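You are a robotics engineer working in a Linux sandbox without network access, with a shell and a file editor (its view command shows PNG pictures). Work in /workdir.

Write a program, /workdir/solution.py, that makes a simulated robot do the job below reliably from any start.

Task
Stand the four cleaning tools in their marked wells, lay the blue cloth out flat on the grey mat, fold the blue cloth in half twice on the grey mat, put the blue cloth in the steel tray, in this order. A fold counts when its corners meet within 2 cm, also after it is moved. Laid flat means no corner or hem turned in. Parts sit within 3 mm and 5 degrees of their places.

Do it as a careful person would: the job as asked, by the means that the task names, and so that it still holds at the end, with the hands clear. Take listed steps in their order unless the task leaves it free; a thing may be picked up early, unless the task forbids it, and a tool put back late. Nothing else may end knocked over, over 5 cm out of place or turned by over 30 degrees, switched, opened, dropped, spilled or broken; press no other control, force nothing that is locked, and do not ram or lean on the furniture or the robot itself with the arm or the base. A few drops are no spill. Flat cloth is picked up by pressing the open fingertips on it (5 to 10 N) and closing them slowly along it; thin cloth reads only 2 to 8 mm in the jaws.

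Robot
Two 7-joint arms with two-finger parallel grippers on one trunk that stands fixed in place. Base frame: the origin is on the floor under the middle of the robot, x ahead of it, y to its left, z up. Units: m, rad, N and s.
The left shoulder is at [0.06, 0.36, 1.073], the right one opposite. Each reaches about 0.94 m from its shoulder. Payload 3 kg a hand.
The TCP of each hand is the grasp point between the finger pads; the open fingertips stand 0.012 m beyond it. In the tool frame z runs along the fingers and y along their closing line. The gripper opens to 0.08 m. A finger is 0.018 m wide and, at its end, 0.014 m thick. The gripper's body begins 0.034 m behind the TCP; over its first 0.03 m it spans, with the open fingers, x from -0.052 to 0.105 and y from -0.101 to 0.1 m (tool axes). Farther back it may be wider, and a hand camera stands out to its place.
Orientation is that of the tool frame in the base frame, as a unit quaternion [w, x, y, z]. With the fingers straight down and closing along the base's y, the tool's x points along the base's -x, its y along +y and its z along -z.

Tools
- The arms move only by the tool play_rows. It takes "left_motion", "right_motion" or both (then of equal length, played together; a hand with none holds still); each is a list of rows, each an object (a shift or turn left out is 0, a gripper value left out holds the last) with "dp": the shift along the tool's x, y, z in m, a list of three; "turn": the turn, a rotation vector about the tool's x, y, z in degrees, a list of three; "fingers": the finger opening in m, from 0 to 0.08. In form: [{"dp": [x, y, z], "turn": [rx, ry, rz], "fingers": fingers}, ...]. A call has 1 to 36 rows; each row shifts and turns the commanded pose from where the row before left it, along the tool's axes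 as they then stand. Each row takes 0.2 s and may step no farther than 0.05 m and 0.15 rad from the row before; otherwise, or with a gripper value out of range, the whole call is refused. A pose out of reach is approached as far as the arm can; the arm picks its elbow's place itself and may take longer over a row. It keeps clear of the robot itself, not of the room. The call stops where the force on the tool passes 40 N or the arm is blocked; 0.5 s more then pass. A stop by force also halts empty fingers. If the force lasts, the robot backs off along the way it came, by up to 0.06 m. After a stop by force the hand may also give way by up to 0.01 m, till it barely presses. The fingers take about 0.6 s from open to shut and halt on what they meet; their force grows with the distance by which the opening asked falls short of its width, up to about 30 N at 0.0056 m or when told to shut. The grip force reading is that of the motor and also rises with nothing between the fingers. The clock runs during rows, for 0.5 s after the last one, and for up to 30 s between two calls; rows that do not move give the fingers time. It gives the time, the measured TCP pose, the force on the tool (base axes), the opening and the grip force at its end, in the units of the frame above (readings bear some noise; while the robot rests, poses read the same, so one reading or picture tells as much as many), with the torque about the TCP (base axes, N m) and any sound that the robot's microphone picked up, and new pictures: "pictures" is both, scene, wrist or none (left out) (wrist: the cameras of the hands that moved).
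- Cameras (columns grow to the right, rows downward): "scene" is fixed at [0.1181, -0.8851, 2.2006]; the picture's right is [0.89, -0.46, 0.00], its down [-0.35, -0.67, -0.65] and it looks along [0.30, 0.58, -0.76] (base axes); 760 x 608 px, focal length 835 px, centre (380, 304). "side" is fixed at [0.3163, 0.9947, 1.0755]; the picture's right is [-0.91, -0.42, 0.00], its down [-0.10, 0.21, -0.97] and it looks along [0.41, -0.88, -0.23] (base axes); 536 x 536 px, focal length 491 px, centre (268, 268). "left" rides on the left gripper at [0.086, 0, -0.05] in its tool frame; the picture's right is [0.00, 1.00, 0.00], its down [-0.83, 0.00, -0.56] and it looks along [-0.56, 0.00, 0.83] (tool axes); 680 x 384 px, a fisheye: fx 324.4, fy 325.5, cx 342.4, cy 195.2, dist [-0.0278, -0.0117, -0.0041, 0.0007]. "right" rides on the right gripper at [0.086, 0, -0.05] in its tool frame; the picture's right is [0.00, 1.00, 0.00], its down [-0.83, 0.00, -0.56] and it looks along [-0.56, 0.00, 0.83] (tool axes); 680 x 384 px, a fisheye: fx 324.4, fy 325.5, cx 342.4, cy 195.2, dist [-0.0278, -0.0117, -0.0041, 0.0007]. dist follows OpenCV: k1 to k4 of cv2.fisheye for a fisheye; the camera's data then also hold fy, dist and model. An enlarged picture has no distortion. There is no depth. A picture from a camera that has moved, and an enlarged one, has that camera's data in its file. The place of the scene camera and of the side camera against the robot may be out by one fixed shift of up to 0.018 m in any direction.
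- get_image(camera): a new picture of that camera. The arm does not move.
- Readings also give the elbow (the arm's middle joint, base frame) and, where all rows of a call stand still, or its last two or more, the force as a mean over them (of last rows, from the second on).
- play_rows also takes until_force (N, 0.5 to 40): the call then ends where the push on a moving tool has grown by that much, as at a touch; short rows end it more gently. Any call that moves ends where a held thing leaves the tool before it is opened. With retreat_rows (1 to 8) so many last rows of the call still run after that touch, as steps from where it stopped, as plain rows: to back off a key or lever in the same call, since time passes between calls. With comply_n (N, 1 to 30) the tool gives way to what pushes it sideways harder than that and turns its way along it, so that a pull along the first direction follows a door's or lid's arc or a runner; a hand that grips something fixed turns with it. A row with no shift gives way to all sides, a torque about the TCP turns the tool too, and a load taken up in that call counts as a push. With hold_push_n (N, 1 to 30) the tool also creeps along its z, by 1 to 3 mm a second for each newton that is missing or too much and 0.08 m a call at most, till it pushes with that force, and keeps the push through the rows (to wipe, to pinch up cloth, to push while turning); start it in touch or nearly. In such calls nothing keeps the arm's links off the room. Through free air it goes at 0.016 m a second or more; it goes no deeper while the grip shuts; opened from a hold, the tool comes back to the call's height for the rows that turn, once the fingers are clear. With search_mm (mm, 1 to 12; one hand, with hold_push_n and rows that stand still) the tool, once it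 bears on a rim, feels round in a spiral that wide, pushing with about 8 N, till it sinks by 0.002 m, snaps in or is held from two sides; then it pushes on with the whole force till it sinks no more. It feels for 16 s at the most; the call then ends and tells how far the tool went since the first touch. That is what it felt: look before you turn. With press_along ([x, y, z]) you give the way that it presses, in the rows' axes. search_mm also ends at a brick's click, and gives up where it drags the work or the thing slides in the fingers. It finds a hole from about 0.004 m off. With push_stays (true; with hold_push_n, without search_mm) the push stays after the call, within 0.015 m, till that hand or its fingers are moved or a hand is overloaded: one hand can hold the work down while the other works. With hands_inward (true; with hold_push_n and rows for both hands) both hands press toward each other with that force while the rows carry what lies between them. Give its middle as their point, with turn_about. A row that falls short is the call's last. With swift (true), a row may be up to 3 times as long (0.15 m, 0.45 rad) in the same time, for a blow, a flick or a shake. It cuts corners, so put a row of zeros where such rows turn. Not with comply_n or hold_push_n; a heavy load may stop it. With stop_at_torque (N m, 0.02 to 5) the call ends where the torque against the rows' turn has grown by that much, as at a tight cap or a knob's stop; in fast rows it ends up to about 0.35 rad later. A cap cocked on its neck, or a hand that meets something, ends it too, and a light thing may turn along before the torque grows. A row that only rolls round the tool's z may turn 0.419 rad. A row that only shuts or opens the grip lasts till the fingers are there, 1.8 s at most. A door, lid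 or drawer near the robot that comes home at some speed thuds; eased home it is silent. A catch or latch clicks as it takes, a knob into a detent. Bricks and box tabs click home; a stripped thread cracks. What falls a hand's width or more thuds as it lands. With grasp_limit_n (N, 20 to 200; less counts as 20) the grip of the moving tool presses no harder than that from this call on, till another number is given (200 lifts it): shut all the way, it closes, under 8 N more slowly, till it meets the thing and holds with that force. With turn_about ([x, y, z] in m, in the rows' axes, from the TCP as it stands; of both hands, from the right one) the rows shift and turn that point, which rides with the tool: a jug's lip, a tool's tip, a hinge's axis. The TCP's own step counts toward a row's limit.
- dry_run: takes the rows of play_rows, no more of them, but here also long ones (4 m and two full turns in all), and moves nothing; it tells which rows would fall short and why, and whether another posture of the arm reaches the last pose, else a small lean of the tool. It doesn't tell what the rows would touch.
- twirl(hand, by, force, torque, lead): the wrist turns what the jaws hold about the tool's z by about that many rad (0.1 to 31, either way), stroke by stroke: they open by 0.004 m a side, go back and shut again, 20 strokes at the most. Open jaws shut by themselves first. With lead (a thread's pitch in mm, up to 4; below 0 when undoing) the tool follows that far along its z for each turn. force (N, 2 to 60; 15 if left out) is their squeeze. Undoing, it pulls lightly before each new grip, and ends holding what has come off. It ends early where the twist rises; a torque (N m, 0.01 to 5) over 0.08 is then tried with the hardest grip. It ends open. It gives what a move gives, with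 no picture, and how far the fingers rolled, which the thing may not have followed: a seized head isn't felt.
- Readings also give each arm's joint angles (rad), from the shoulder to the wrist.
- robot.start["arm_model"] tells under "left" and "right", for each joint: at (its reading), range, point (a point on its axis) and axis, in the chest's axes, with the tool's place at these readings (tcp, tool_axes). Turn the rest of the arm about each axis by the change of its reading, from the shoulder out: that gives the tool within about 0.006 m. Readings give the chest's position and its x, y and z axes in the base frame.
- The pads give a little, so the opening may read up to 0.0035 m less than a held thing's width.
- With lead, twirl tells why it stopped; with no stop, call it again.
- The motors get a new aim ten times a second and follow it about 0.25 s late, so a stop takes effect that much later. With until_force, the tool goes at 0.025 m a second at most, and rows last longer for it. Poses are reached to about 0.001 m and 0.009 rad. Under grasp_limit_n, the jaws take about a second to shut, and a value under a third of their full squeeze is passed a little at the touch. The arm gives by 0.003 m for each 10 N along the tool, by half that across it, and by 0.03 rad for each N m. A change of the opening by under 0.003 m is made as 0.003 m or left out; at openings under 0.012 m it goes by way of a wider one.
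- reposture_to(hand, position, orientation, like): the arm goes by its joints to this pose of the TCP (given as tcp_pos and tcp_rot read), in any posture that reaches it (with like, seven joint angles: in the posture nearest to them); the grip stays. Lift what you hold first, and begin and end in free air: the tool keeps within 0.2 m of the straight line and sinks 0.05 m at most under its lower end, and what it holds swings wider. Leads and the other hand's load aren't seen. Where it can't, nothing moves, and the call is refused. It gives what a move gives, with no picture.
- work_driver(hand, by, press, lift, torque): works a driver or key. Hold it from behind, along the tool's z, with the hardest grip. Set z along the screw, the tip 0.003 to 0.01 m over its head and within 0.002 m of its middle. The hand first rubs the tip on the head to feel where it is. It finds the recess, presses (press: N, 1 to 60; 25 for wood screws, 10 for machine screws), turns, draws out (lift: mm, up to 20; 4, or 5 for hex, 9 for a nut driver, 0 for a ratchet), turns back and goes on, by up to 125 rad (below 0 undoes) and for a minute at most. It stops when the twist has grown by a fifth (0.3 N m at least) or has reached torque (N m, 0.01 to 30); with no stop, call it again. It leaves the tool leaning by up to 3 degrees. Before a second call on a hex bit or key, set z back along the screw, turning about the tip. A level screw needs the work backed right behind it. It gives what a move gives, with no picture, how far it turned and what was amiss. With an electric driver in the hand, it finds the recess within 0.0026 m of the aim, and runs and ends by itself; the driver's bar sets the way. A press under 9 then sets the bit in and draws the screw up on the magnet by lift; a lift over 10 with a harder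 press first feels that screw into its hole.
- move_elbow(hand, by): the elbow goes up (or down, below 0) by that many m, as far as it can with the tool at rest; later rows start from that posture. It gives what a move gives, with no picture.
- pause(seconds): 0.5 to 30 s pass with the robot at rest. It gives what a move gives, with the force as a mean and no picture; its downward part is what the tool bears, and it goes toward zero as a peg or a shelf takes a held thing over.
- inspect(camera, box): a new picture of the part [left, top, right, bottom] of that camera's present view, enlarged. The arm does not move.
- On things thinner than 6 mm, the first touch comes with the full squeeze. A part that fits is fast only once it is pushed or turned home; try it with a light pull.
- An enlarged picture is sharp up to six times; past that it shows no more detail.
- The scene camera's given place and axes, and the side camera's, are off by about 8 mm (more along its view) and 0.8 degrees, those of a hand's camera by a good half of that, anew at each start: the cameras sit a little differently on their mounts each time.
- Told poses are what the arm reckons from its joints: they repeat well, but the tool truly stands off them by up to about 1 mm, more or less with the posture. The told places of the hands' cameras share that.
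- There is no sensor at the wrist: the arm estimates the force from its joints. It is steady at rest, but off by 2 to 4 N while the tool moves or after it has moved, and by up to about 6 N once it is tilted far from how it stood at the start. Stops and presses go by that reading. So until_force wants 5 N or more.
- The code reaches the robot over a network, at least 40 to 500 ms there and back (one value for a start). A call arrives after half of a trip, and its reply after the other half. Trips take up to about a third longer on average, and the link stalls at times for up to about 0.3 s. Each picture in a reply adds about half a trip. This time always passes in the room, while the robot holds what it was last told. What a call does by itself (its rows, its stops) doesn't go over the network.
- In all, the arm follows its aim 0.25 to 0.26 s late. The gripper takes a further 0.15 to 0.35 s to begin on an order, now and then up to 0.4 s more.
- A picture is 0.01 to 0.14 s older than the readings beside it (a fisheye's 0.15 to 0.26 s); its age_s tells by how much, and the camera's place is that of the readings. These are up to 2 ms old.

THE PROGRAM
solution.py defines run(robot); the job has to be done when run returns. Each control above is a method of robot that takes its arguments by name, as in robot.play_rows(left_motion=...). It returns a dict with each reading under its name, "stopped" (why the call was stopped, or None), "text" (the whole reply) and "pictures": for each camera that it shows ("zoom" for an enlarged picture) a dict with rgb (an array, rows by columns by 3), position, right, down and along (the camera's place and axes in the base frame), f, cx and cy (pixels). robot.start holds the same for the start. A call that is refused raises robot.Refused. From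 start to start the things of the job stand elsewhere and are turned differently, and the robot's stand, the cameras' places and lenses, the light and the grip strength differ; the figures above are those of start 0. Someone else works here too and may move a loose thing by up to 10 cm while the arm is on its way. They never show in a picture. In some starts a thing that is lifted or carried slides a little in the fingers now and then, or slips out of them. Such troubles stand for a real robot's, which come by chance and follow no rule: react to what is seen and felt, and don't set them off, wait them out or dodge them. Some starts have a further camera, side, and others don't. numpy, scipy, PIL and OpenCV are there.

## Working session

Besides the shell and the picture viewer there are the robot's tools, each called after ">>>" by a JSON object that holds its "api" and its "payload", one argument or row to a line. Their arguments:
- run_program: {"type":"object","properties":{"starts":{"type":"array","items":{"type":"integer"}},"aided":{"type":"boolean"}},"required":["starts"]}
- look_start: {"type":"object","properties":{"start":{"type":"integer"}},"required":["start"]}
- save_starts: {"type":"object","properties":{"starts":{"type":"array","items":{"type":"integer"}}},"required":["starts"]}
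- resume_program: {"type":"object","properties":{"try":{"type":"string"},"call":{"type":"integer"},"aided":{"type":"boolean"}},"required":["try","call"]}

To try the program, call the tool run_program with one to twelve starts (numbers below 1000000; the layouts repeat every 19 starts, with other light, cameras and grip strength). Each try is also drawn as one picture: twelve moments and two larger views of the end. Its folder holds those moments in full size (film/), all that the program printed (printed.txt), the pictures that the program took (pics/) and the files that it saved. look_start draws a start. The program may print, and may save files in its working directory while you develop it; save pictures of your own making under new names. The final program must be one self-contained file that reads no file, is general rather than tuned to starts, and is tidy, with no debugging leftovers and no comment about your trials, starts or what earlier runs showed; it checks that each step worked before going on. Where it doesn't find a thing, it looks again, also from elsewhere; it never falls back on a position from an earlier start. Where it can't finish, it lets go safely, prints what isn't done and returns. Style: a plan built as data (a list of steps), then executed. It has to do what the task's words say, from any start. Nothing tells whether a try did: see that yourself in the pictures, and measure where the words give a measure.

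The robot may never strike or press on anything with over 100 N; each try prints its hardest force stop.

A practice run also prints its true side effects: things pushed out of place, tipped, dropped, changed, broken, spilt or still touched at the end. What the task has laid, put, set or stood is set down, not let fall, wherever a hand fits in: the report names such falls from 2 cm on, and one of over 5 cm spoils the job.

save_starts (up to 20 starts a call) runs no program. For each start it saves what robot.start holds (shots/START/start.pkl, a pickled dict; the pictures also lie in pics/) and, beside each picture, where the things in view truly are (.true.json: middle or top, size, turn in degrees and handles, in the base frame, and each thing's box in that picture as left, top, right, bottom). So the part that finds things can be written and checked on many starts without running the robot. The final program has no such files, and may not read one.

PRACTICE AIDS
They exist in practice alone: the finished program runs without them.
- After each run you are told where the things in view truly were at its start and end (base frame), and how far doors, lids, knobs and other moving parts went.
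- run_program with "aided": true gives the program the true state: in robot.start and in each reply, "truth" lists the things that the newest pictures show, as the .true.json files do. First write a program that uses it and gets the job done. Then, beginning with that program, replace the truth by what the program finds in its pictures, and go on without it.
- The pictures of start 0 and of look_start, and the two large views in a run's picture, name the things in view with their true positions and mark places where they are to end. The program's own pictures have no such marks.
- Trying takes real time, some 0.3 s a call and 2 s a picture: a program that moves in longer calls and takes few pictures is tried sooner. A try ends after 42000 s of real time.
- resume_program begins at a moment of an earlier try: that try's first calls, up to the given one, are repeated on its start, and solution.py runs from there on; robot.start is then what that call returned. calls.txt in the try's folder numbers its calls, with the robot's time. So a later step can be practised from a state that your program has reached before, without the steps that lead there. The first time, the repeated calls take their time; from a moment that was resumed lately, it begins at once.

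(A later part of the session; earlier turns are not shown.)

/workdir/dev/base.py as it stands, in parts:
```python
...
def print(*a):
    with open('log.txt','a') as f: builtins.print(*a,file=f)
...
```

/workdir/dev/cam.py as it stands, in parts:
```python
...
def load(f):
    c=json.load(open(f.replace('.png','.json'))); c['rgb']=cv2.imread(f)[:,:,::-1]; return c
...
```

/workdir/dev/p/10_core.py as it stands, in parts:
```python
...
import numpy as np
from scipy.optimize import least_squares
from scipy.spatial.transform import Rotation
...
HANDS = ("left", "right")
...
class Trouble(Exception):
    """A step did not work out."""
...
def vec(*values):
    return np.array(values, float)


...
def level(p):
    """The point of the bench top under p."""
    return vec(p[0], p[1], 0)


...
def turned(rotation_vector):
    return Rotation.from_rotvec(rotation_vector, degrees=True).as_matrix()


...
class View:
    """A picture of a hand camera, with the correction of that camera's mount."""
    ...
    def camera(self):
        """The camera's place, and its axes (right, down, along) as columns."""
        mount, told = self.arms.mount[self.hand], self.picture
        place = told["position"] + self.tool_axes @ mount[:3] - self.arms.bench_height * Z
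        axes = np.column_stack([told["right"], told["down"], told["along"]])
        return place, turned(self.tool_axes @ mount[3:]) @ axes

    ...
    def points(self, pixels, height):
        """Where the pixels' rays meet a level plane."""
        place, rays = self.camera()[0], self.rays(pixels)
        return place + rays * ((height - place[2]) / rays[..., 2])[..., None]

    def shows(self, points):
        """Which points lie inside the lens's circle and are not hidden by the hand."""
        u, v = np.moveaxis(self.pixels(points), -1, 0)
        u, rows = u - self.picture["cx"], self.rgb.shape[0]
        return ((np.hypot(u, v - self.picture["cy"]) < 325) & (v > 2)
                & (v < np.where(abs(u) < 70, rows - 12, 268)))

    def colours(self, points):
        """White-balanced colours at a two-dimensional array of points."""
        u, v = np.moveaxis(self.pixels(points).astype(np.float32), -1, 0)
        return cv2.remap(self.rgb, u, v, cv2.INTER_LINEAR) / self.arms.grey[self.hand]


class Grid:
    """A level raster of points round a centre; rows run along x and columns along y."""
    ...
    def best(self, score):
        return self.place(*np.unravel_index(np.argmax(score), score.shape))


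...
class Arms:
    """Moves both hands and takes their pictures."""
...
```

View /workdir/dev/o.jpg

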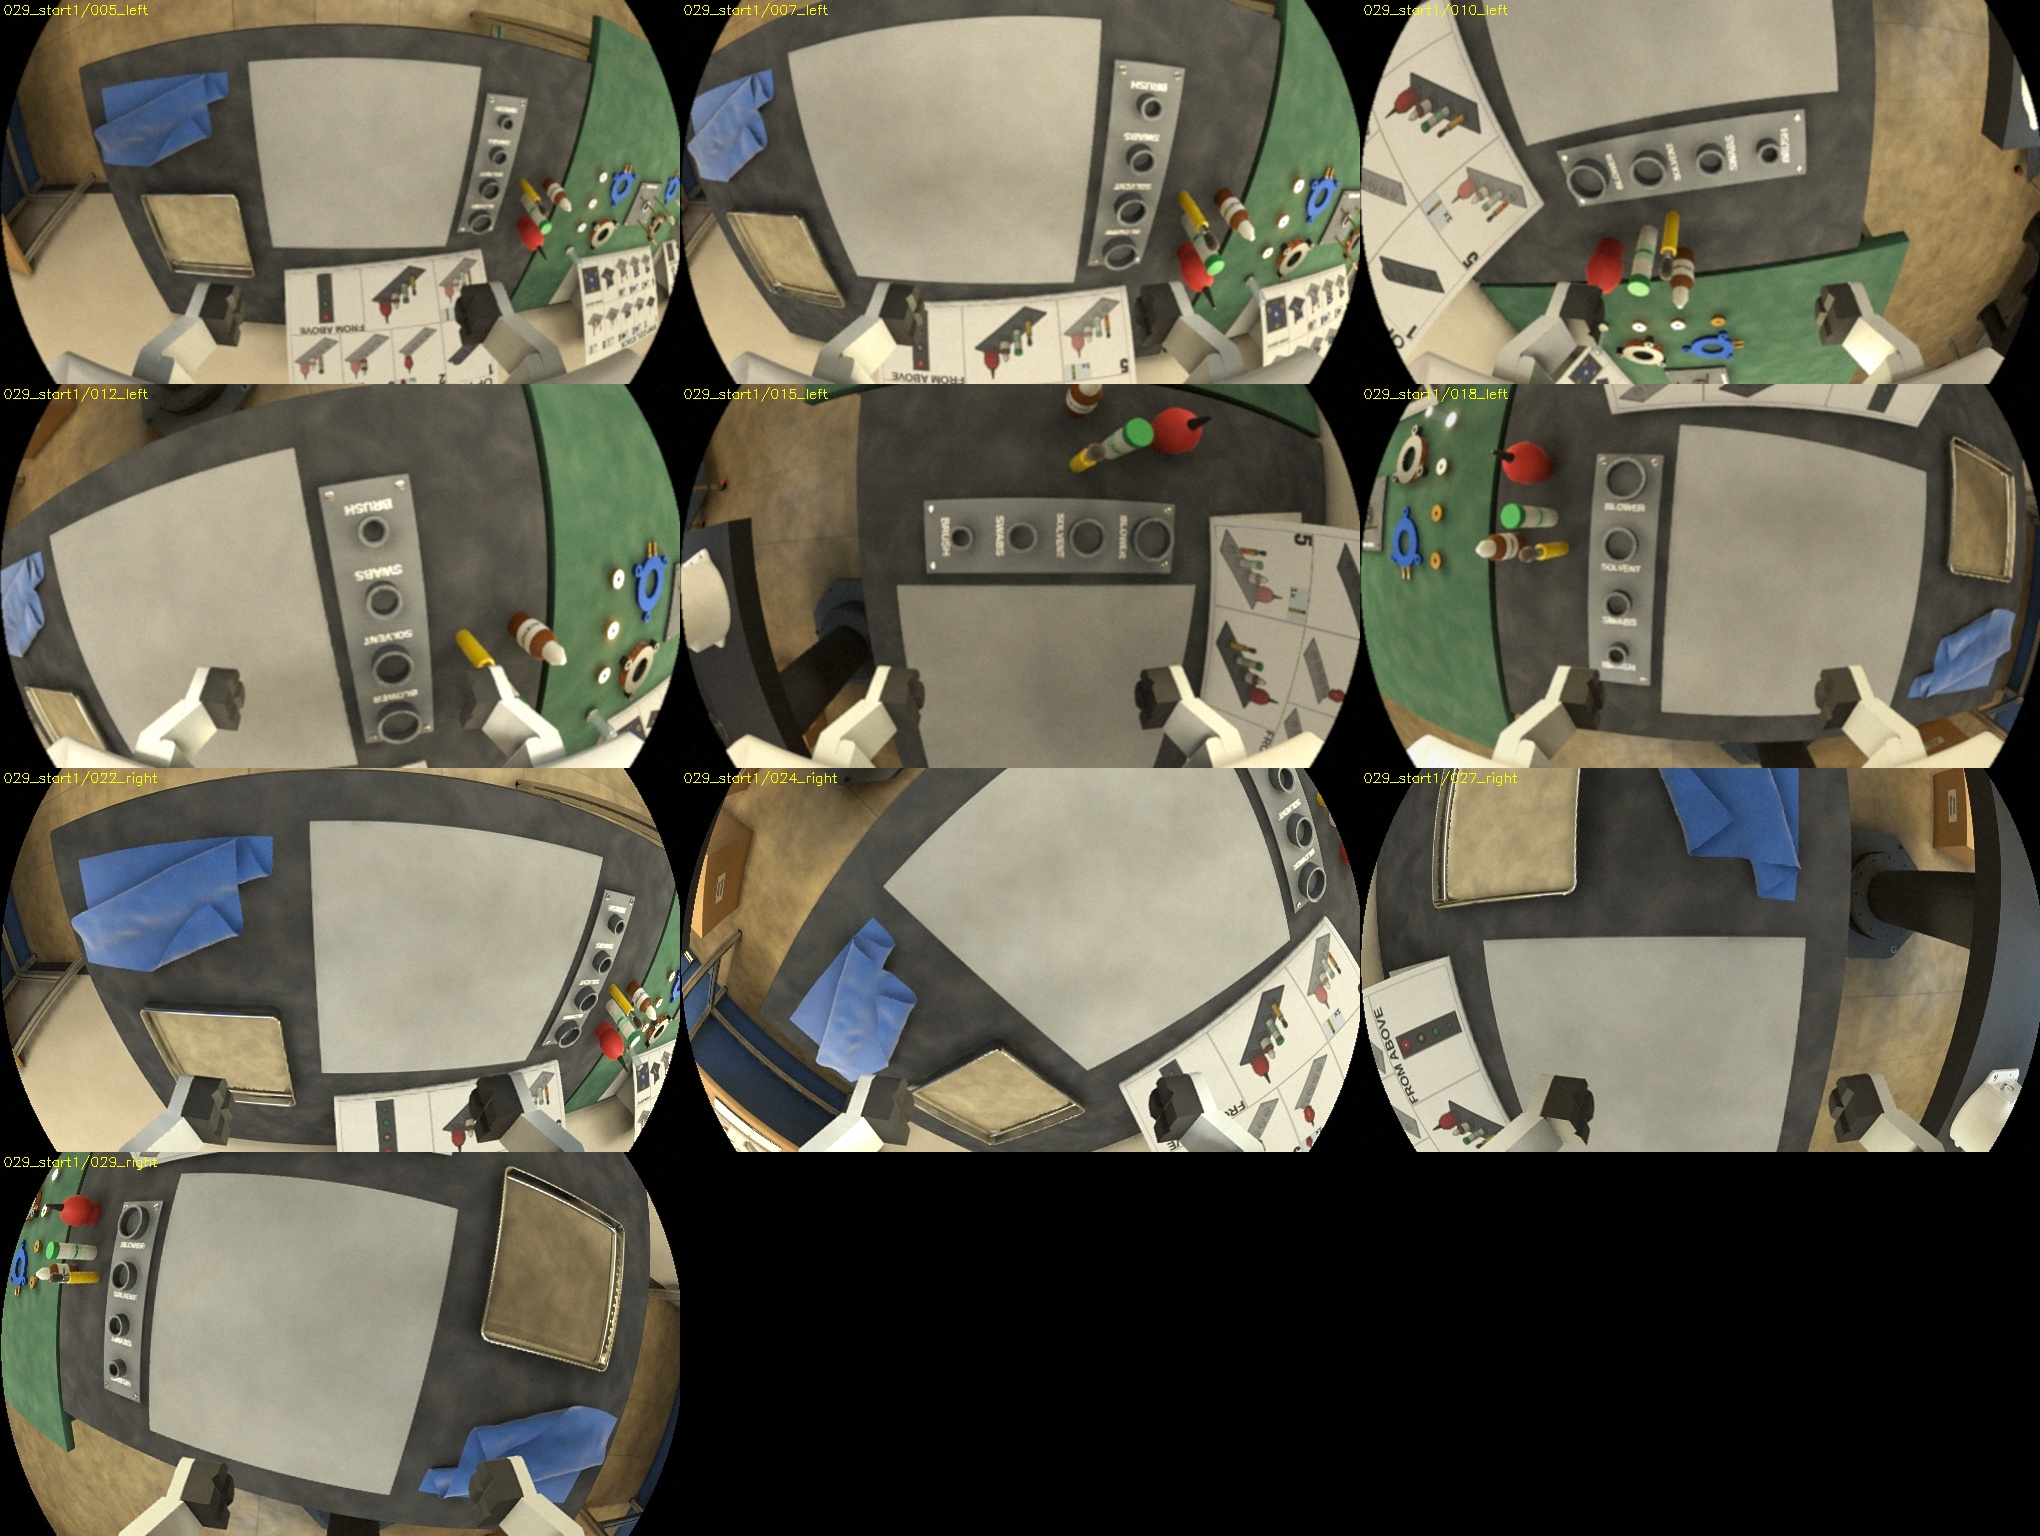

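```bash
cd /workdir && cat > dev/off.py <<'E'
import glob,pickle,sys,numpy as np,cv2
np.set_printoptions(precision=4,suppress=True,linewidth=170)
for _f in sorted(glob.glob('/workdir/dev/p/*.py')): exec(compile(open(_f).read(),_f,'exec'))
class FR:
    def __init__(s,start): s.start=start
def mkview(a,hand,pic,axes):
    v=View.__new__(View); v.arms,v.hand,v.picture,v.tool_axes=a,hand,pic,axes; v.rgb=np.asarray(pic['rgb'],np.float32); return v
def load029(s):
    out,truth=pickle.load(open(f'/workdir/runs/029_start{s}/views.pkl','rb'))
    a=Arms(FR({})); return a,[mkview(a,h,p,ax) for t,h,p,ax,tx,j in out],{t['name']:t for t in truth},out
def show(ims,cols=3,path='/workdir/dev/o.jpg'):
    ims=[np.clip(i,0,255).astype(np.uint8) for i in ims]; ims=[i if i.ndim==3 else np.dstack([i]*3) for i in ims]
    h=max(i.shape[0] for i in ims); w=max(i.shape[1] for i in ims); R=(len(ims)+cols-1)//cols
    o=np.zeros((R*(h+2),cols*(w+2),3),np.uint8)
    for k,i in enumerate(ims): o[k//cols*(h+2):k//cols*(h+2)+i.shape[0],k%cols*(w+2):k%cols*(w+2)+i.shape[1]]=i
    cv2.imwrite(path,o[...,::-1],[1,88])
S029=[1,4,5,6,9,12,15,18]
E
python3 - <<'E'
exec(open('/workdir/dev/off.py').read())
for s in S029:
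    a,V,T,out=load029(s)
    print(s,[o[4][-1][:60] for o in out if 'short' in ' '.join(o[4]) or 'reach' in ' '.join(o[4])])
    if s==1:
        for k,t in T.items(): print(k,t)
        print({k:v for k,v in out[0][2].items() if k!='rgb'})
    print(out[0][2]['f'],out[0][2]['cx'],out[0][2]['dist'])
ims=[]
for s in S029:
    a,V,T,out=load029(s); g=Grid(vec(.66,.12,.002),.42,.55,.002); ims.append((V[0].colours(g.points)*140*V[0].shows(g.points)[...,None])[::-1,::-1])
show(ims,4)
E
```

```text
1 []
dust blower {'name': 'dust blower', 'centre': [0.792, 0.562, 0.797], 'size': [0.047, 0.047, 0.115], 'yaw': 124.0, 'tilt': 0, 'foot_top_z': [0.74, 0.855]}
dropper bottle {'name': 'dropper bottle', 'centre': [0.695, 0.59, 0.785], 'size': [0.03, 0.03, 0.09], 'yaw': -121.0, 'tilt': 0, 'foot_top_z': [0.74, 0.83]}
swab tube {'name': 'swab tube', 'centre': [0.73, 0.542, 0.789], 'size': [0.024, 0.024, 0.098], 'yaw': -91.0, 'tilt': 0, 'foot_top_z': [0.74, 0.838]}
lens brush {'name': 'lens brush', 'centre': [0.694, 0.522, 0.791], 'size': [0.016, 0.016, 0.103], 'yaw': -84.0, 'tilt': 0, 'foot_top_z': [0.74, 0.843]}
blue cloth {'name': 'blue cloth', 'centre': [0.565, -0.153, 0.746], 'corners': [[0.492, -0.26, 0.741], [0.644, -0.306, 0.741], [0.604, -0.039, 0.749], [0.501, 0.004, 0.741]], 'top_z': 0.764, 'own_corners': [[0.492, -0.26, 0.741], [0.644, -0.306, 0.741], [0.561, -0.072, 0.749], [0.501, 0.004, 0.741]], 'lies_open': 0.51}
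grey mat {'name': 'grey mat', 'top': [0.668, 0.215, 0.742], 'size': [0.35, 0.36], 'yaw': -90.0}
steel tray {'name': 'steel tray', 'centre': [0.813, -0.11, 0.752], 'size': [0.21, 0.21, 0.025], 'yaw': -90.0, 'tilt': 0, 'foot_top_z': [0.74, 0.765]}
{'position': array([0.4129, 0.1799, 1.1999]), 'right': array([-0.001 ,  1.    ,  0.0011]), 'down': array([0.8272, 0.0002, 0.5618]), 'along': array([ 0.5618,  0.0015, -0.8272]), 'f': array(324.4), 'cx': array(342.4), 'cy': array(195.2), 'fy': array(325.5), 'dist': array([-0.0278, -0.0117, -0.0041,  0.0007]), 'model': 'fisheye', 'age_s': array(0.214)}
324.4 342.4 [-0.0278 -0.0117 -0.0041  0.0007]
4 []
324.4 342.4 [-0.0278 -0.0117 -0.0041  0.0007]
5 []
324.4 342.4 [-0.0278 -0.0117 -0.0041  0.0007]
6 []
324.4 342.4 [-0.0278 -0.0117 -0.0041  0.0007]
9 []
324.4 342.4 [-0.0278 -0.0117 -0.0041  0.0007]
12 []
324.4 342.4 [-0.0278 -0.0117 -0.0041  0.0007]
15 []
324.4 342.4 [-0.0278 -0.0117 -0.0041  0.0007]
18 []
324.4 342.4 [-0.0278 -0.0117 -0.0041  0.0007]
```

View /workdir/dev/o.jpg

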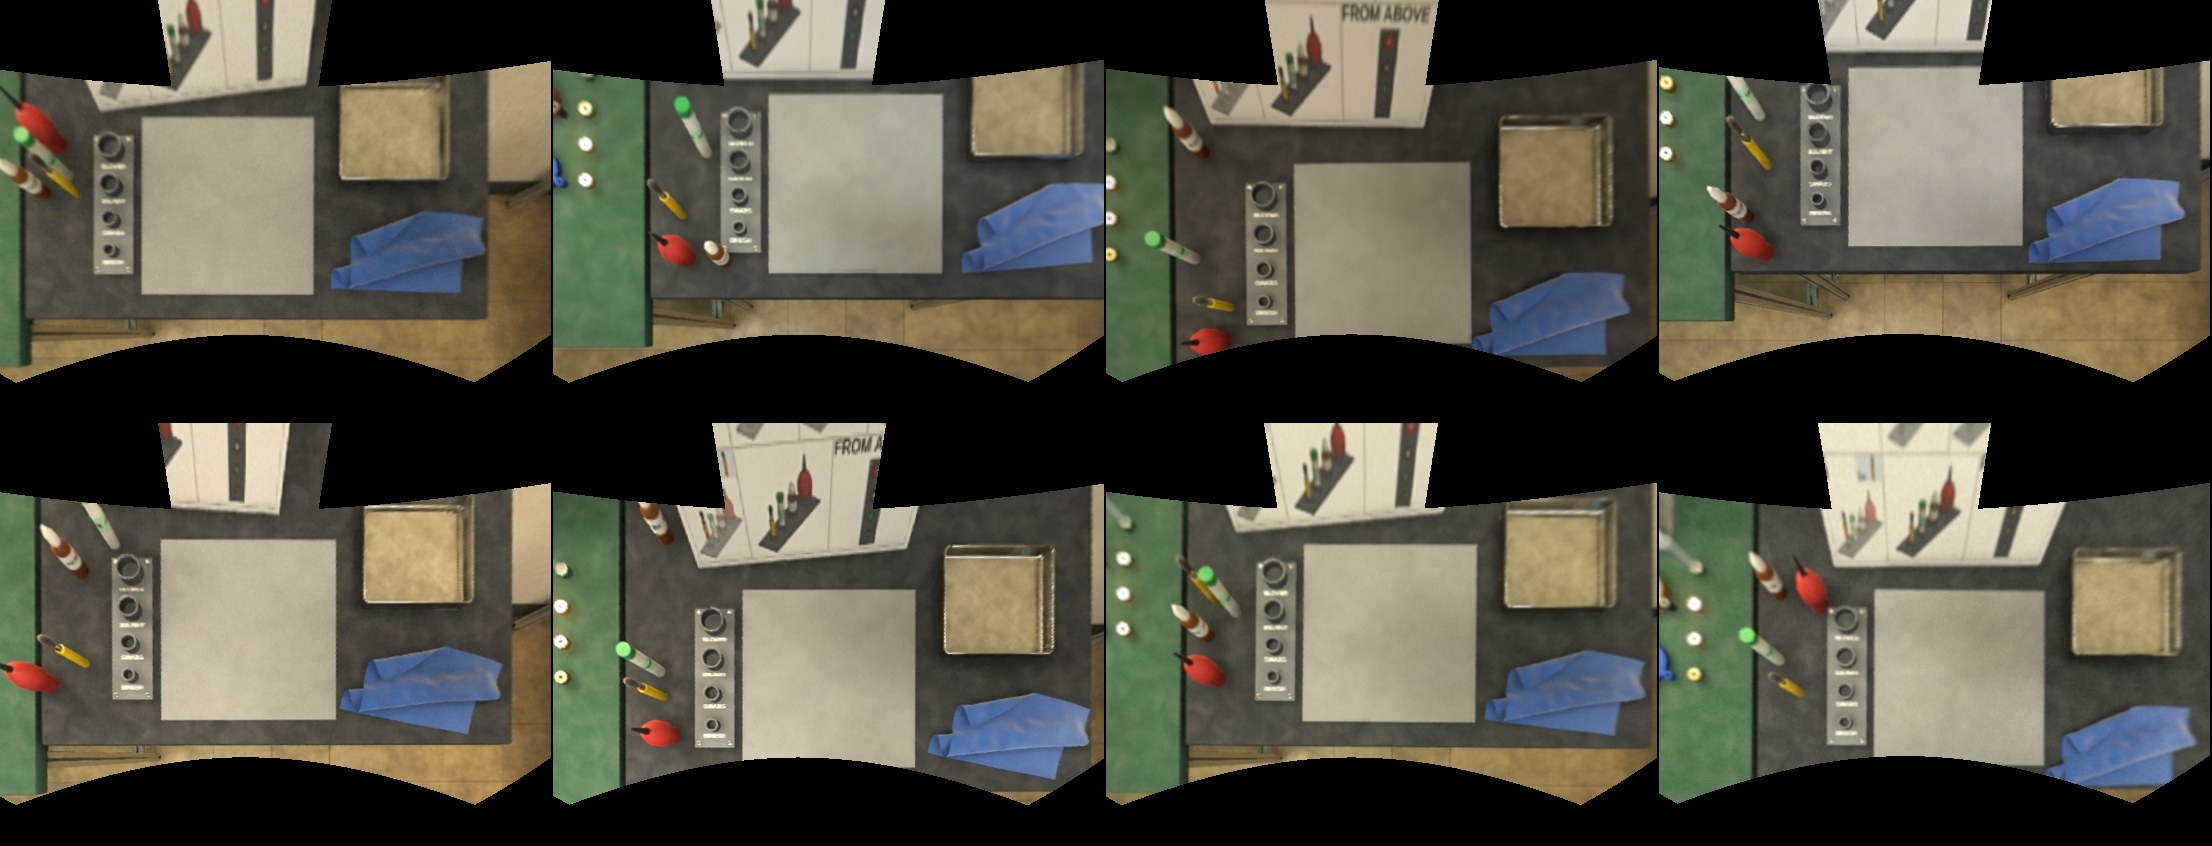

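```bash
cd /workdir && cat > dev/p/20_mat.py <<'E'
# ---------------------------------------------------------------------------- the mat

MAT_HALF = vec(0.18, 0.175, 0)
MAT_TOP = 0.002


def brightness(colours):
    return colours.mean(-1)


def trace(view, points, normals, reach, tone, blur=0.001):
    """Looks to both sides of each point for the steepest fall of a tone along its normal.
    Gives the places found and the height of the fall, which is 0 where nothing can be seen."""
    step = 0.00025
    offsets = np.arange(-reach - 2 * blur, reach + 2 * blur, step)
    across = points[:, None] + offsets[:, None] * normals[:, None]
    sideways = np.cross(normals, Z)[:, None]
    profile = np.mean([tone(view.colours(across + k * blur * sideways)) for k in (-1, 0, 1)], 0)
    fall = -gaussian_filter1d(profile, blur / step, axis=1, order=1, mode="nearest") * 2.5 * blur / step
    fall[:, abs(offsets) > reach] = 0
    peak = np.maximum(fall - 0.7 * fall.max(1, keepdims=True), 0) + 1e-9 * (fall == fall.max(1, keepdims=True))
    peak[abs(offsets - offsets[fall.argmax(1), None]) > 3 * blur] = 0
    found = points + (peak @ offsets / np.maximum(peak.sum(1), 1e-12))[:, None] * normals
    return found, fall.max(1) * view.shows(across).all(1)


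def outline(centre, half, count):
    """Points along the sides of a rectangle that lies square to the robot, with their normals."""
    shares = np.linspace(-0.92, 0.92, count)
    normals = np.repeat([X, Y, -X, -Y], count, 0)
    return centre + half * (normals + np.tile(shares, 4)[:, None] * np.cross(Z, normals)), normals


def find_mat(view):
    """The middle of a light rectangle of the mat's size on the dark bench, or None."""
    grid = Grid(vec(0.66, 0.12, MAT_TOP), 0.5, 0.6, 0.004)
    light = np.log(brightness(view.colours(grid.points)) + 0.02)
    light[~view.shows(grid.points)] = np.nan
    score = np.zeros(light.shape)
    rim, normals = outline(np.zeros(3), MAT_HALF, 16)
    for point, normal in zip(rim, normals):
        inner, outer = (np.roll(light, -np.rint((point + k * normal)[:2] / grid.step).astype(int), (0, 1))
                        for k in (-0.008, 0.008))
        score += np.nan_to_num(np.clip(inner - outer, -0.5, 0.5), nan=0.1) / (0.5 * len(rim))
    return level(grid.best(score)) if score.max() > 0.6 else None


def calibrate(arms, hand, views, mat):
    """Fits the camera's mount and the bench's height to the mat's edges in several views,
    and balances the camera's colours on the mat. Gives the middle of the mat."""
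    prior = vec(*[0.005] * 3, *[0.6] * 3, 0.05, 0.05, 0.02)
    start = vec(*np.zeros(6), mat[0], mat[1], arms.bench_height)

    def adopt(values):
        arms.mount[hand], arms.bench_height = values[:6], values[8]
        return vec(values[6], values[7], MAT_TOP)

    def misses(values, edges):
        centre = adopt(values)
        return np.concatenate([((view.points(pixels, MAT_TOP) - centre - MAT_HALF * normals) * normals).sum(1)
                               for view, pixels, normals in edges])

    values = start
    for reach in (0.013, 0.005, 0.003):
        rim, normals = outline(adopt(values), MAT_HALF, 30)
        edges = []
        for view in views:
            found, fall = trace(view, rim, normals, reach, brightness)
            good = (fall > 0.1) & (np.linalg.norm(rim - view.camera()[0], axis=1) < 0.55)
            edges.append((view, view.pixels(found[good]), normals[good]))
        values = least_squares(lambda v: np.r_[misses(v, edges) / 0.0005, (v - start) / prior],
                               values, loss="soft_l1", x_scale=prior).x
    left_over = abs(misses(values, edges))
    if len(left_over) < 100 or np.median(left_over) > 0.001:
        raise Trouble(f"the mat's edges do not fit in the {hand} camera")
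    face = Grid(adopt(values), 0.15, 0.15, 0.01).points
    arms.grey[hand] = arms.grey[hand] * np.median(
        np.concatenate([view.colours(face)[view.shows(face)] for view in views]), 0)
    return level(values[6:8])
E
sed -i 's/^from scipy.optimize import least_squares/from scipy.ndimage import gaussian_filter1d\nfrom scipy.optimize import least_squares/' dev/p/10_core.py
cat > dev/t1.py <<'E'
exec(open('/workdir/dev/off.py').read())
import time
for s in S029:
    a,V,T,out=load029(s); t=time.time(); m=find_mat(V[0]); mt=level(T['grey mat']['top']); t1=time.time()-t
    r=[s,(m-mt)[:2]*1000]
    for h in HANDS:
        a.bench_height=.74
        m2=calibrate(a,h,[v for v in V[1:] if v.hand==h],m)
        res=[]
        for v in V[1:]:
            if v.hand!=h: continue
            rim,n=outline(m2+MAT_TOP*Z,MAT_HALF,30); f,fall=trace(v,rim,n,.003,brightness); g=(fall>.1)&(np.linalg.norm(rim-v.camera()[0],axis=1)<.55)
            d=((f-rim)*n).sum(1)*1000; res.append([round(float(np.median(d[k*30:k*30+30][g[k*30:k*30+30]])),1) if g[k*30:k*30+30].sum()>3 else None for k in range(4)])
        print(s,h,'first',np.round(r[1]),'mat err',np.round((m2-mt)[:2]*1000,1),'bench',round((a.bench_height-.74)*1000,1),'mount',np.round(a.mount[h]*[1e3,1e3,1e3,1,1,1],2),'grey',a.grey[h].round(),round(time.time()-t,1))
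        print('    ',res)
E
python3 dev/t1.py
```

```text
1 left first [0. 1.] mat err [-0.3 -0.9] bench 0.6 mount [ 5.45 -1.98 -9.25  0.11  0.19  0.07] grey [168. 160. 137.] 0.3
     [[0.0, -0.4, -0.1, 1.0], [-1.4, -0.0, 0.4, None], [None, 0.8, -0.2, -0.4], [-0.0, -0.0, -0.3, None], [0.1, 0.7, -0.2, 0.2]]
1 right first [0. 1.] mat err [0.  0.2] bench -0.5 mount [ 0.42 -3.3   7.12  0.04  0.16 -0.21] grey [178. 174. 154.] 0.4
     [[-0.3, -0.1, 0.3, -0.3], [0.3, -0.2, -0.3, 0.2], [0.3, None, -0.1, -0.1], [0.0, 0.1, -0.1, -0.1]]
4 left first [-10.  -1.] mat err [-0.3  1. ] bench -0.2 mount [-3.99  1.46 -3.71  0.09  0.24  0.03] grey [154. 151. 136.] 0.2
     [[-0.3, 0.0, -0.3, -0.1], [-0.2, -0.0, -0.0, None], [None, -0.0, -0.2, 0.4], [-0.2, 0.2, 0.2, None], [-0.0, 0.1, 0.1, 0.2]]
4 right first [-10.  -1.] mat err [0.5 0.7] bench 0.4 mount [ 1.31 -0.17 -3.32  0.13  0.04 -0.14] grey [166. 162. 142.] 0.4
     [[-0.1, -0.1, 0.0, 0.1], [0.2, 0.0, -0.5, -0.2], [-0.1, None, -0.1, 0.2], [-0.3, 0.2, -0.1, 0.0]]
5 left first [12.  1.] mat err [0.4 0.6] bench 0.1 mount [ 2.54 -1.98  2.36 -0.1   0.14  0.53] grey [141. 132. 110.] 0.2
     [[-0.3, -0.1, -0.1, 0.1], [-0.3, 0.0, 0.1, None], [None, -0.0, -0.2, 0.3], [0.2, 0.3, -0.0, None], [-0.0, 0.1, -0.0, 0.2]]
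5 right first [12.  1.] mat err [0.9 0. ] bench 0.5 mount [  5.05   1.76 -11.58  -0.12  -0.14  -0.16] grey [192. 178. 148.] 0.4
     [[-0.5, 0.1, 0.2, -0.4], [0.2, -0.3, -0.2, 0.1], [0.6, None, -0.1, 0.1], [-0.1, 0.0, -0.1, -0.0]]
6 left first [-4.  1.] mat err [ 0.6 -0. ] bench -0.4 mount [ 2.23 -4.82 -1.19 -0.23 -0.12  0.1 ] grey [157. 152. 138.] 0.2
     [[-0.3, -0.3, -0.0, 0.5], [-0.2, 0.2, -0.1, None], [None, 0.3, -0.3, -0.1], [0.1, 0.3, -0.1, None], [-0.1, -0.0, 0.1, 0.3]]
6 right first [-4.  1.] mat err [ 0.  -0.1] bench -0.8 mount [ 7.19  1.45 -7.4  -0.39 -0.18  0.17] grey [159. 156. 143.] 0.3
     [[-0.1, 0.0, 0.1, 0.1], [-0.0, -0.1, -0.2, 0.0], [-0.0, None, 0.1, -0.0], [0.1, -0.1, -0.1, -0.1]]
9 left first [-4. 11.] mat err [0.2 0.1] bench -0.9 mount [-2.79 -5.21  0.22  0.39  0.25  0.14] grey [171. 162. 140.] 0.2
     [[-0.3, -0.1, -0.1, -0.0], [-0.2, 0.1, 0.1, None], [None, 0.1, -0.2, 0.3], [-0.1, 0.1, 0.4, None], [0.0, 0.0, 0.2, 0.2]]
9 right first [-4. 11.] mat err [-0.4  0.3] bench -0.3 mount [-7.97  2.3   5.    0.32  0.38  0.17] grey [214. 201. 175.] 0.4
     [[0.6, 0.7, -0.0, 0.6], [-0.7, -0.1, -0.4, -0.2], [-0.3, None, -0.0, -0.1], [0.0, 0.0, -0.2, 0.2]]
12 left first [4. 1.] mat err [-0.1  0.4] bench -0.9 mount [ 2.83 -3.92 -5.63 -0.06  0.11  0.01] grey [164. 157. 136.] 0.2
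     [[-0.1, -0.0, -0.1, 0.0], [0.0, -0.1, 0.1, None], [None, 0.2, -0.1, -0.1], [-0.2, 0.3, 0.1, None], [-0.0, 0.1, -0.1, 0.2]]
12 right first [4. 1.] mat err [-0.2  0.3] bench -0.6 mount [ 2.02  1.43 -6.04  0.17 -0.18  0.13] grey [170. 162. 142.] 0.4
     [[-0.5, 0.1, 0.1, -0.2], [0.1, -0.1, -0.1, 0.2], [0.1, None, 0.1, -0.1], [0.2, 0.0, 0.0, -0.0]]
15 left first [ -8. -11.] mat err [0.2 0.8] bench -1.2 mount [-2.48  7.94 -5.04 -0.27 -0.05 -0.5 ] grey [155. 150. 128.] 0.2
     [[0.1, 0.1, -0.1, -0.1], [-0.0, -0.1, 0.2, None], [None, -0.0, -0.0, 0.2], [-0.5, 0.0, 0.4, None], [-0.0, 0.0, -0.2, 0.2]]
15 right first [ -8. -11.] mat err [-0.1  0.5] bench 2.3 mount [ 0.66  1.82 -8.64 -0.46 -0.22  0.36] grey [157. 153. 138.] 0.4
     [[0.4, 0.4, -0.2, 0.1], [-0.7, -0.1, 0.1, 0.0], [0.1, None, -0.2, 0.1], [-0.1, 0.0, -0.2, 0.1]]
18 left first [4. 3.] mat err [ 0.2 -0.4] bench 0.5 mount [  9.2    0.18 -12.05   0.41  -0.09  -0.23] grey [150. 146. 126.] 0.2
     [[-0.0, -0.1, -0.1, 0.2], [-0.4, 0.0, 0.2, None], [None, 0.2, -0.3, 0.0], [-0.1, 0.4, 0.2, None], [-0.1, 0.2, -0.1, 0.3]]
18 right first [4. 3.] mat err [-0.  -0.1] bench 0.3 mount [-2.    5.7  10.93 -0.34  0.15 -0.33] grey [153. 154. 139.] 0.4
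     [[-0.0, 0.1, 0.3, -0.1], [-0.0, -0.2, -0.3, 0.1], [0.2, None, -0.0, -0.2], [0.1, -0.1, -0.2, -0.0]]
```

```bash
cd /workdir && cat > dev/t2.py <<'E'
exec(open('/workdir/dev/off.py').read())
def cal2(a,hand,views,mat,free):
    base=dict(views[0].picture)
    prior=vec(*[.006]*3,*[.6]*3,.05,.05,.02, *[p if k in free else 1e-7 for k,p in zip(['f','cx','cy','k1','asp','yaw','sz'],[.02,4,4,.02,.005,.5,.001])])
    start=vec(*np.zeros(6),mat[0],mat[1],.74,*np.zeros(7))
    def adopt(v):
        a.mount[hand],a.bench_height=v[:6],v[8]
        for w in views:
            w.picture['f']=base['f']*(1+v[9]); w.picture['fy']=base['fy']*(1+v[9]+v[13]); w.picture['cx']=base['cx']+v[10]; w.picture['cy']=base['cy']+v[11]; w.picture['dist']=base['dist']+vec(v[12],0,0,0)
        return vec(v[6],v[7],MAT_TOP)
    def misses(v,edges):
        c=adopt(v); R=turned(v[14]*Z)
        return np.concatenate([(((w.points(p,MAT_TOP)-c)@R-MAT_HALF*n)*n).sum(1)-v[15] for w,p,n in edges])
    v=start
    for reach in (.013,.005,.003):
        rim,n=outline(adopt(v),MAT_HALF,30); edges=[]
        for w in views:
            f,fall=trace(w,rim,n,reach,brightness); g=(fall>.1)&(np.linalg.norm(rim-w.camera()[0],axis=1)<.55); edges.append((w,w.pixels(f[g]),n[g]))
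        v=least_squares(lambda v:np.r_[misses(v,edges)/.0005,(v-start)/prior],v,loss='soft_l1',x_scale=prior).x
    r=misses(v,edges); adopt(v); 
    for w in views: w.picture.update({k:base[k] for k in ('f','fy','cx','cy','dist')})
    return v,np.mean(np.minimum(abs(r),.002))*1000
for s in S029:
    a,V,T,out=load029(s); mt=level(T['grey mat']['top'])
    for h in HANDS:
        W=[v for v in V[1:] if v.hand==h]
        for free in ([],['f'],['f','cx','cy'],['f','cx','cy','k1','asp','yaw','sz']):
            v,r=cal2(a,h,W,mt,free)
            print(s,h[0],'%.3f'%r,'mat',np.round((v[6:8]-mt[:2])*1e3,1),'b %.1f'%((v[8]-.74)*1e3),np.round(v[:6]*[1e3,1e3,1e3,1,1,1],1),np.round(v[9:]*[100,1,1,100,100,1,1e3],2))
E
python3 dev/t2.py
```

```text
1 l 0.430 mat [-0.3 -0.9] b 0.6 [ 5.4 -2.  -9.3  0.1  0.2  0.1] [ 0.  0. -0. -0. -0. -0.  0.]
1 l 0.423 mat [-0.3 -0.8] b 0.3 [  6.   -1.9 -10.2   0.1   0.2   0.1] [ 0.28  0.   -0.   -0.    0.   -0.    0.  ]
1 l 0.350 mat [-0.2 -0.8] b 0.1 [  6.9  -2.4 -10.6  -1.2   0.3  -0.7] [ 0.53  7.63 -0.59 -0.   -0.   -0.    0.  ]
1 l 0.146 mat [ 2.  -3.1] b -6.2 [  8.7  -3.5 -10.4   0.3   0.2  -0.5] [ 1.06 -0.58 -0.36 -0.57 -0.23  0.18  2.16]
1 r 0.209 mat [0.  0.2] b -0.5 [ 0.4 -3.3  7.1  0.   0.2 -0.2] [ 0. -0. -0.  0. -0. -0. -0.]
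1 r 0.208 mat [0.  0.1] b -0.6 [ 0.7 -3.4  6.7  0.   0.2 -0.2] [ 0.12 -0.   -0.   -0.    0.   -0.   -0.  ]
1 r 0.191 mat [0.  0.1] b -0.7 [ 1.2 -3.2  6.8  0.5  0.3  0. ] [ 0.19 -2.56 -0.97  0.    0.   -0.   -0.  ]
1 r 0.171 mat [-0.1 -0.5] b 0.7 [ 0.4 -3.   6.4  0.6  0.2  0.3] [ 0.13 -3.54 -0.27  0.26  0.03 -0.13 -0.81]
4 l 0.178 mat [-0.3  1. ] b -0.2 [-4.   1.5 -3.7  0.1  0.2  0. ] [ 0.  0.  0.  0. -0.  0. -0.]
4 l 0.147 mat [-0.3  1. ] b -0.4 [-3.2  1.7 -4.9  0.1  0.2  0. ] [ 0.34  0.    0.   -0.   -0.    0.   -0.  ]
4 l 0.131 mat [-0.3  1. ] b -0.3 [-3.4  1.7 -5.2  0.   0.1 -0. ] [ 0.35  0.64  1.17 -0.   -0.    0.   -0.  ]
4 l 0.113 mat [-0.4  1.3] b 0.2 [-2.5  1.5 -6.   0.   0.  -0. ] [ 0.74  0.34  1.   -0.27 -0.    0.02 -0.33]
4 r 0.193 mat [0.5 0.7] b 0.4 [ 1.3 -0.2 -3.3  0.1  0.  -0.1] [ 0. -0.  0.  0. -0.  0.  0.]
4 r 0.171 mat [0.4 0.6] b 0.3 [ 2.5 -0.4 -5.   0.1  0.  -0.2] [ 0.48 -0.    0.    0.   -0.    0.    0.  ]
4 r 0.160 mat [0.4 0.5] b 0.2 [ 2.6 -0.4 -5.2  0.3 -0.1 -0. ] [ 0.55 -1.16  0.72  0.   -0.    0.    0.  ]
4 r 0.126 mat [0.5 1.3] b -1.2 [ 2.8 -0.9 -4.3  0.4 -0.  -0.2] [ 0.15 -1.57  0.19  0.13 -0.01  0.17  1.09]
5 l 0.187 mat [0.4 0.6] b 0.1 [ 2.5 -2.   2.4 -0.1  0.1  0.5] [ 0.  0.  0.  0. -0.  0.  0.]
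5 l 0.153 mat [0.3 0.7] b -0.2 [ 3.3 -1.8  1.1 -0.1  0.1  0.5] [ 0.35  0.    0.   -0.   -0.   -0.    0.  ]
5 l 0.138 mat [0.3 0.7] b -0.1 [ 3.3 -1.8  0.8 -0.3 -0.   0.4] [ 0.38  1.16  0.98 -0.   -0.    0.    0.  ]
5 l 0.135 mat [0.5 0.5] b -0.7 [ 3.4 -1.9  0.9 -0.1  0.   0.4] [ 0.45  0.49  0.9  -0.07 -0.04  0.05  0.23]
5 r 0.215 mat [0.9 0. ] b 0.6 [  5.1   1.8 -11.6  -0.1  -0.1  -0.2] [ 0. -0.  0.  0. -0.  0. -0.]
5 r 0.213 mat [ 0.9 -0. ] b 0.5 [  5.5   1.7 -12.2  -0.1  -0.1  -0.2] [ 0.17 -0.    0.   -0.   -0.    0.   -0.  ]
5 r 0.189 mat [ 0.9 -0.1] b 0.2 [  5.8   1.8 -12.2   0.3  -0.3   0.1] [ 0.27 -2.75  0.58  0.   -0.    0.   -0.  ]
5 r 0.156 mat [ 0.6 -0.9] b 2.3 [  4.4   1.9 -12.3   0.4  -0.2   0.2] [ 0.2  -3.21  0.69  0.2  -0.   -0.08 -1.29]
6 l 0.256 mat [ 0.6 -0. ] b -0.4 [ 2.2 -4.8 -1.2 -0.2 -0.1  0.1] [ 0.  0.  0.  0. -0. -0.  0.]
6 l 0.228 mat [0.6 0. ] b -0.7 [ 3.  -4.7 -2.3 -0.2 -0.1  0.1] [ 0.34  0.    0.   -0.   -0.   -0.    0.  ]
6 l 0.198 mat [0.7 0. ] b -0.7 [ 3.2 -4.9 -2.6 -0.8 -0.2 -0.2] [ 0.41  3.35  0.68 -0.    0.   -0.    0.  ]
6 l 0.123 mat [ 0.6 -0.5] b -1.6 [ 4.7 -5.  -4.2 -0.3 -0.3  0. ] [ 0.96  0.52  0.93 -0.35  0.03 -0.05  0.62]
6 r 0.152 mat [ 0.  -0.1] b -0.8 [ 7.2  1.5 -7.4 -0.4 -0.2  0.2] [ 0.  0. -0. -0.  0. -0.  0.]
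6 r 0.152 mat [ 0.  -0.1] b -0.8 [ 7.3  1.4 -7.5 -0.4 -0.2  0.2] [ 0.03  0.   -0.   -0.    0.   -0.    0.  ]
6 r 0.151 mat [ 0.  -0.1] b -0.8 [ 7.2  1.4 -7.5 -0.4 -0.2  0.2] [ 0.02  0.21 -0.13 -0.    0.   -0.    0.  ]
6 r 0.140 mat [0.6 0.1] b -1.1 [ 7.5  1.9 -8.6 -0.4 -0.3  0.4] [ 0.07 -0.06  0.96  0.18 -0.02 -0.23  0.44]
9 l 0.187 mat [0.2 0.1] b -0.9 [-2.8 -5.2  0.2  0.4  0.2  0.1] [ 0.  0.  0.  0. -0.  0.  0.]
9 l 0.173 mat [0.2 0.2] b -1.1 [-2.3 -5.1 -0.5  0.4  0.3  0.2] [ 0.21  0.    0.   -0.    0.    0.    0.  ]
9 l 0.167 mat [0.2 0.2] b -1.1 [-2.3 -5.1 -0.7  0.3  0.2  0.1] [ 0.24  0.88  0.59 -0.    0.    0.    0.  ]
9 l 0.156 mat [0.3 0.1] b -1.2 [-1.3 -5.2 -1.5  0.4  0.1  0.1] [ 0.59  0.19  0.86 -0.2   0.07  0.05  0.06]
9 r 0.304 mat [-0.4  0.3] b -0.3 [-8.   2.3  5.   0.3  0.4  0.2] [ 0.  0. -0.  0. -0. -0.  0.]
9 r 0.284 mat [-0.5  0.1] b -0.6 [-6.3  2.1  3.   0.3  0.3  0.2] [ 0.62  0.   -0.   -0.    0.   -0.    0.  ]
9 r 0.280 mat [-0.5  0.2] b -0.4 [-6.7  1.9  2.7 -0.2  0.3 -0.1] [ 0.6   3.09  0.42 -0.    0.   -0.    0.  ]
9 r 0.182 mat [0.7 1.1] b -2.7 [-5.5  2.8  1.5 -0.5  0.3  0. ] [ 0.93  4.43  1.18 -0.29 -0.1  -0.28  1.54]
12 l 0.193 mat [-0.1  0.4] b -0.9 [ 2.8 -3.9 -5.6 -0.1  0.1  0. ] [ 0.  0.  0.  0. -0. -0.  0.]
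12 l 0.188 mat [-0.1  0.5] b -1.0 [ 3.1 -3.8 -6.1 -0.1  0.1  0. ] [ 0.13  0.    0.   -0.   -0.   -0.    0.  ]
12 l 0.178 mat [-0.1  0.5] b -1.0 [ 3.3 -3.9 -6.3 -0.3  0.  -0.1] [ 0.19  1.55  0.34 -0.   -0.   -0.    0.  ]
12 l 0.171 mat [-0.2  0.5] b -0.9 [ 3.8 -4.  -6.8 -0.2  0.1 -0.1] [ 0.47  0.77  0.11 -0.23 -0.04  0.01 -0.08]
12 r 0.188 mat [-0.2  0.3] b -0.6 [ 2.   1.4 -6.   0.2 -0.2  0.1] [ 0. -0. -0. -0.  0. -0. -0.]
12 r 0.188 mat [-0.2  0.3] b -0.6 [ 2.1  1.4 -6.1  0.2 -0.2  0.1] [ 0.01 -0.   -0.   -0.    0.   -0.   -0.  ]
12 r 0.177 mat [-0.2  0.3] b -0.6 [ 2.4  1.6 -5.8  0.5 -0.   0.3] [ 0.02 -1.76 -1.3  -0.   -0.   -0.   -0.  ]
12 r 0.165 mat [-0.3 -0.1] b 0.2 [ 2.2  1.9 -5.7  0.4  0.   0.3] [ 0.24 -0.99 -1.69 -0.26 -0.05 -0.03 -0.7 ]
15 l 0.161 mat [0.2 0.8] b -1.2 [-2.5  7.9 -5.  -0.3 -0.1 -0.5] [ 0.  0.  0.  0. -0.  0. -0.]
15 l 0.156 mat [0.2 0.8] b -1.3 [-2.2  8.  -5.4 -0.3 -0.  -0.5] [ 0.11  0.    0.   -0.   -0.    0.   -0.  ]
15 l 0.152 mat [0.2 0.8] b -1.2 [-2.2  8.  -5.6 -0.3 -0.1 -0.6] [ 0.13  0.52  0.46  0.   -0.    0.   -0.  ]
15 l 0.137 mat [0.1 1.2] b -0.6 [-1.7  7.9 -5.9 -0.4 -0.1 -0.6] [ 0.35  0.87  0.25 -0.15  0.    0.03 -0.4 ]
15 r 0.226 mat [-0.1  0.5] b 2.3 [ 0.7  1.8 -8.6 -0.5 -0.2  0.4] [ 0.  0. -0.  0. -0.  0. -0.]
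15 r 0.218 mat [-0.1  0.4] b 2.1 [  1.9   1.7 -10.2  -0.5  -0.2   0.4] [ 0.46  0.    0.   -0.   -0.   -0.   -0.  ]
15 r 0.208 mat [-0.1  0.4] b 2.2 [  1.6   1.4 -10.6  -0.9  -0.3   0.1] [ 0.45  2.54  0.91 -0.   -0.   -0.   -0.  ]
15 r 0.189 mat [-0.  -0.2] b 3.3 [  1.3   2.  -11.4  -1.   -0.4   0.3] [ 0.76  3.14  1.45 -0.1  -0.04 -0.22 -0.78]
18 l 0.225 mat [ 0.2 -0.4] b 0.5 [  9.2   0.2 -12.1   0.4  -0.1  -0.2] [ 0.  0.  0.  0. -0. -0.  0.]
18 l 0.210 mat [ 0.2 -0.3] b 0.3 [  9.9   0.4 -13.1   0.4  -0.1  -0.2] [ 0.31  0.    0.   -0.   -0.   -0.    0.  ]
18 l 0.175 mat [ 0.3 -0.3] b 0.4 [  9.9   0.2 -13.5  -0.   -0.3  -0.5] [ 0.38  2.77  1.16 -0.   -0.   -0.    0.  ]
18 l 0.145 mat [ 0.7 -0.8] b -0.9 [ 10.8   0.1 -13.9   0.3  -0.3  -0.4] [ 0.7   0.82  0.94 -0.27 -0.07  0.1   0.57]
18 r 0.160 mat [-0.  -0.1] b 0.3 [-2.   5.7 10.9 -0.3  0.1 -0.3] [ 0. -0. -0. -0.  0. -0. -0.]
18 r 0.160 mat [-0.  -0.1] b 0.3 [-1.9  5.7 10.8 -0.3  0.1 -0.3] [ 0.03 -0.   -0.   -0.    0.   -0.   -0.  ]
18 r 0.155 mat [-0.  -0.1] b 0.2 [-1.7  5.8 11.  -0.1  0.2 -0.2] [ 0.03 -1.3  -0.67 -0.    0.   -0.   -0.  ]
18 r 0.132 mat [ 0.4 -0.2] b 0.7 [-1.8  6.3  9.8 -0.1  0.1  0.1] [ 0.13 -1.78  0.49  0.21  0.01 -0.26 -0.09]
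```

```bash
cd /workdir && cat >> dev/off.py <<'E'
def cal029(s):
    a,V,T,out=load029(s); m=find_mat(V[0])
    calibrate(a,'right',[v for v in V[1:] if v.hand=='right'],m); m=calibrate(a,'left',[v for v in V[1:] if v.hand=='left'],m)
    return a,V,T,m
E
python3 - <<'E'
exec(open('/workdir/dev/off.py').read())
ims=[]
for s in (4,9):
    a,V,T,m=cal029(s)
    for v in V[1:6]:
        g=Grid(m+vec(0,.23,.02),.16,.05,.0004); ims.append((v.colours(g.points)*220*v.shows(g.points)[...,None])[::-1,::-1])
show(ims[:8],8)
E
```

```text
(no output)
```

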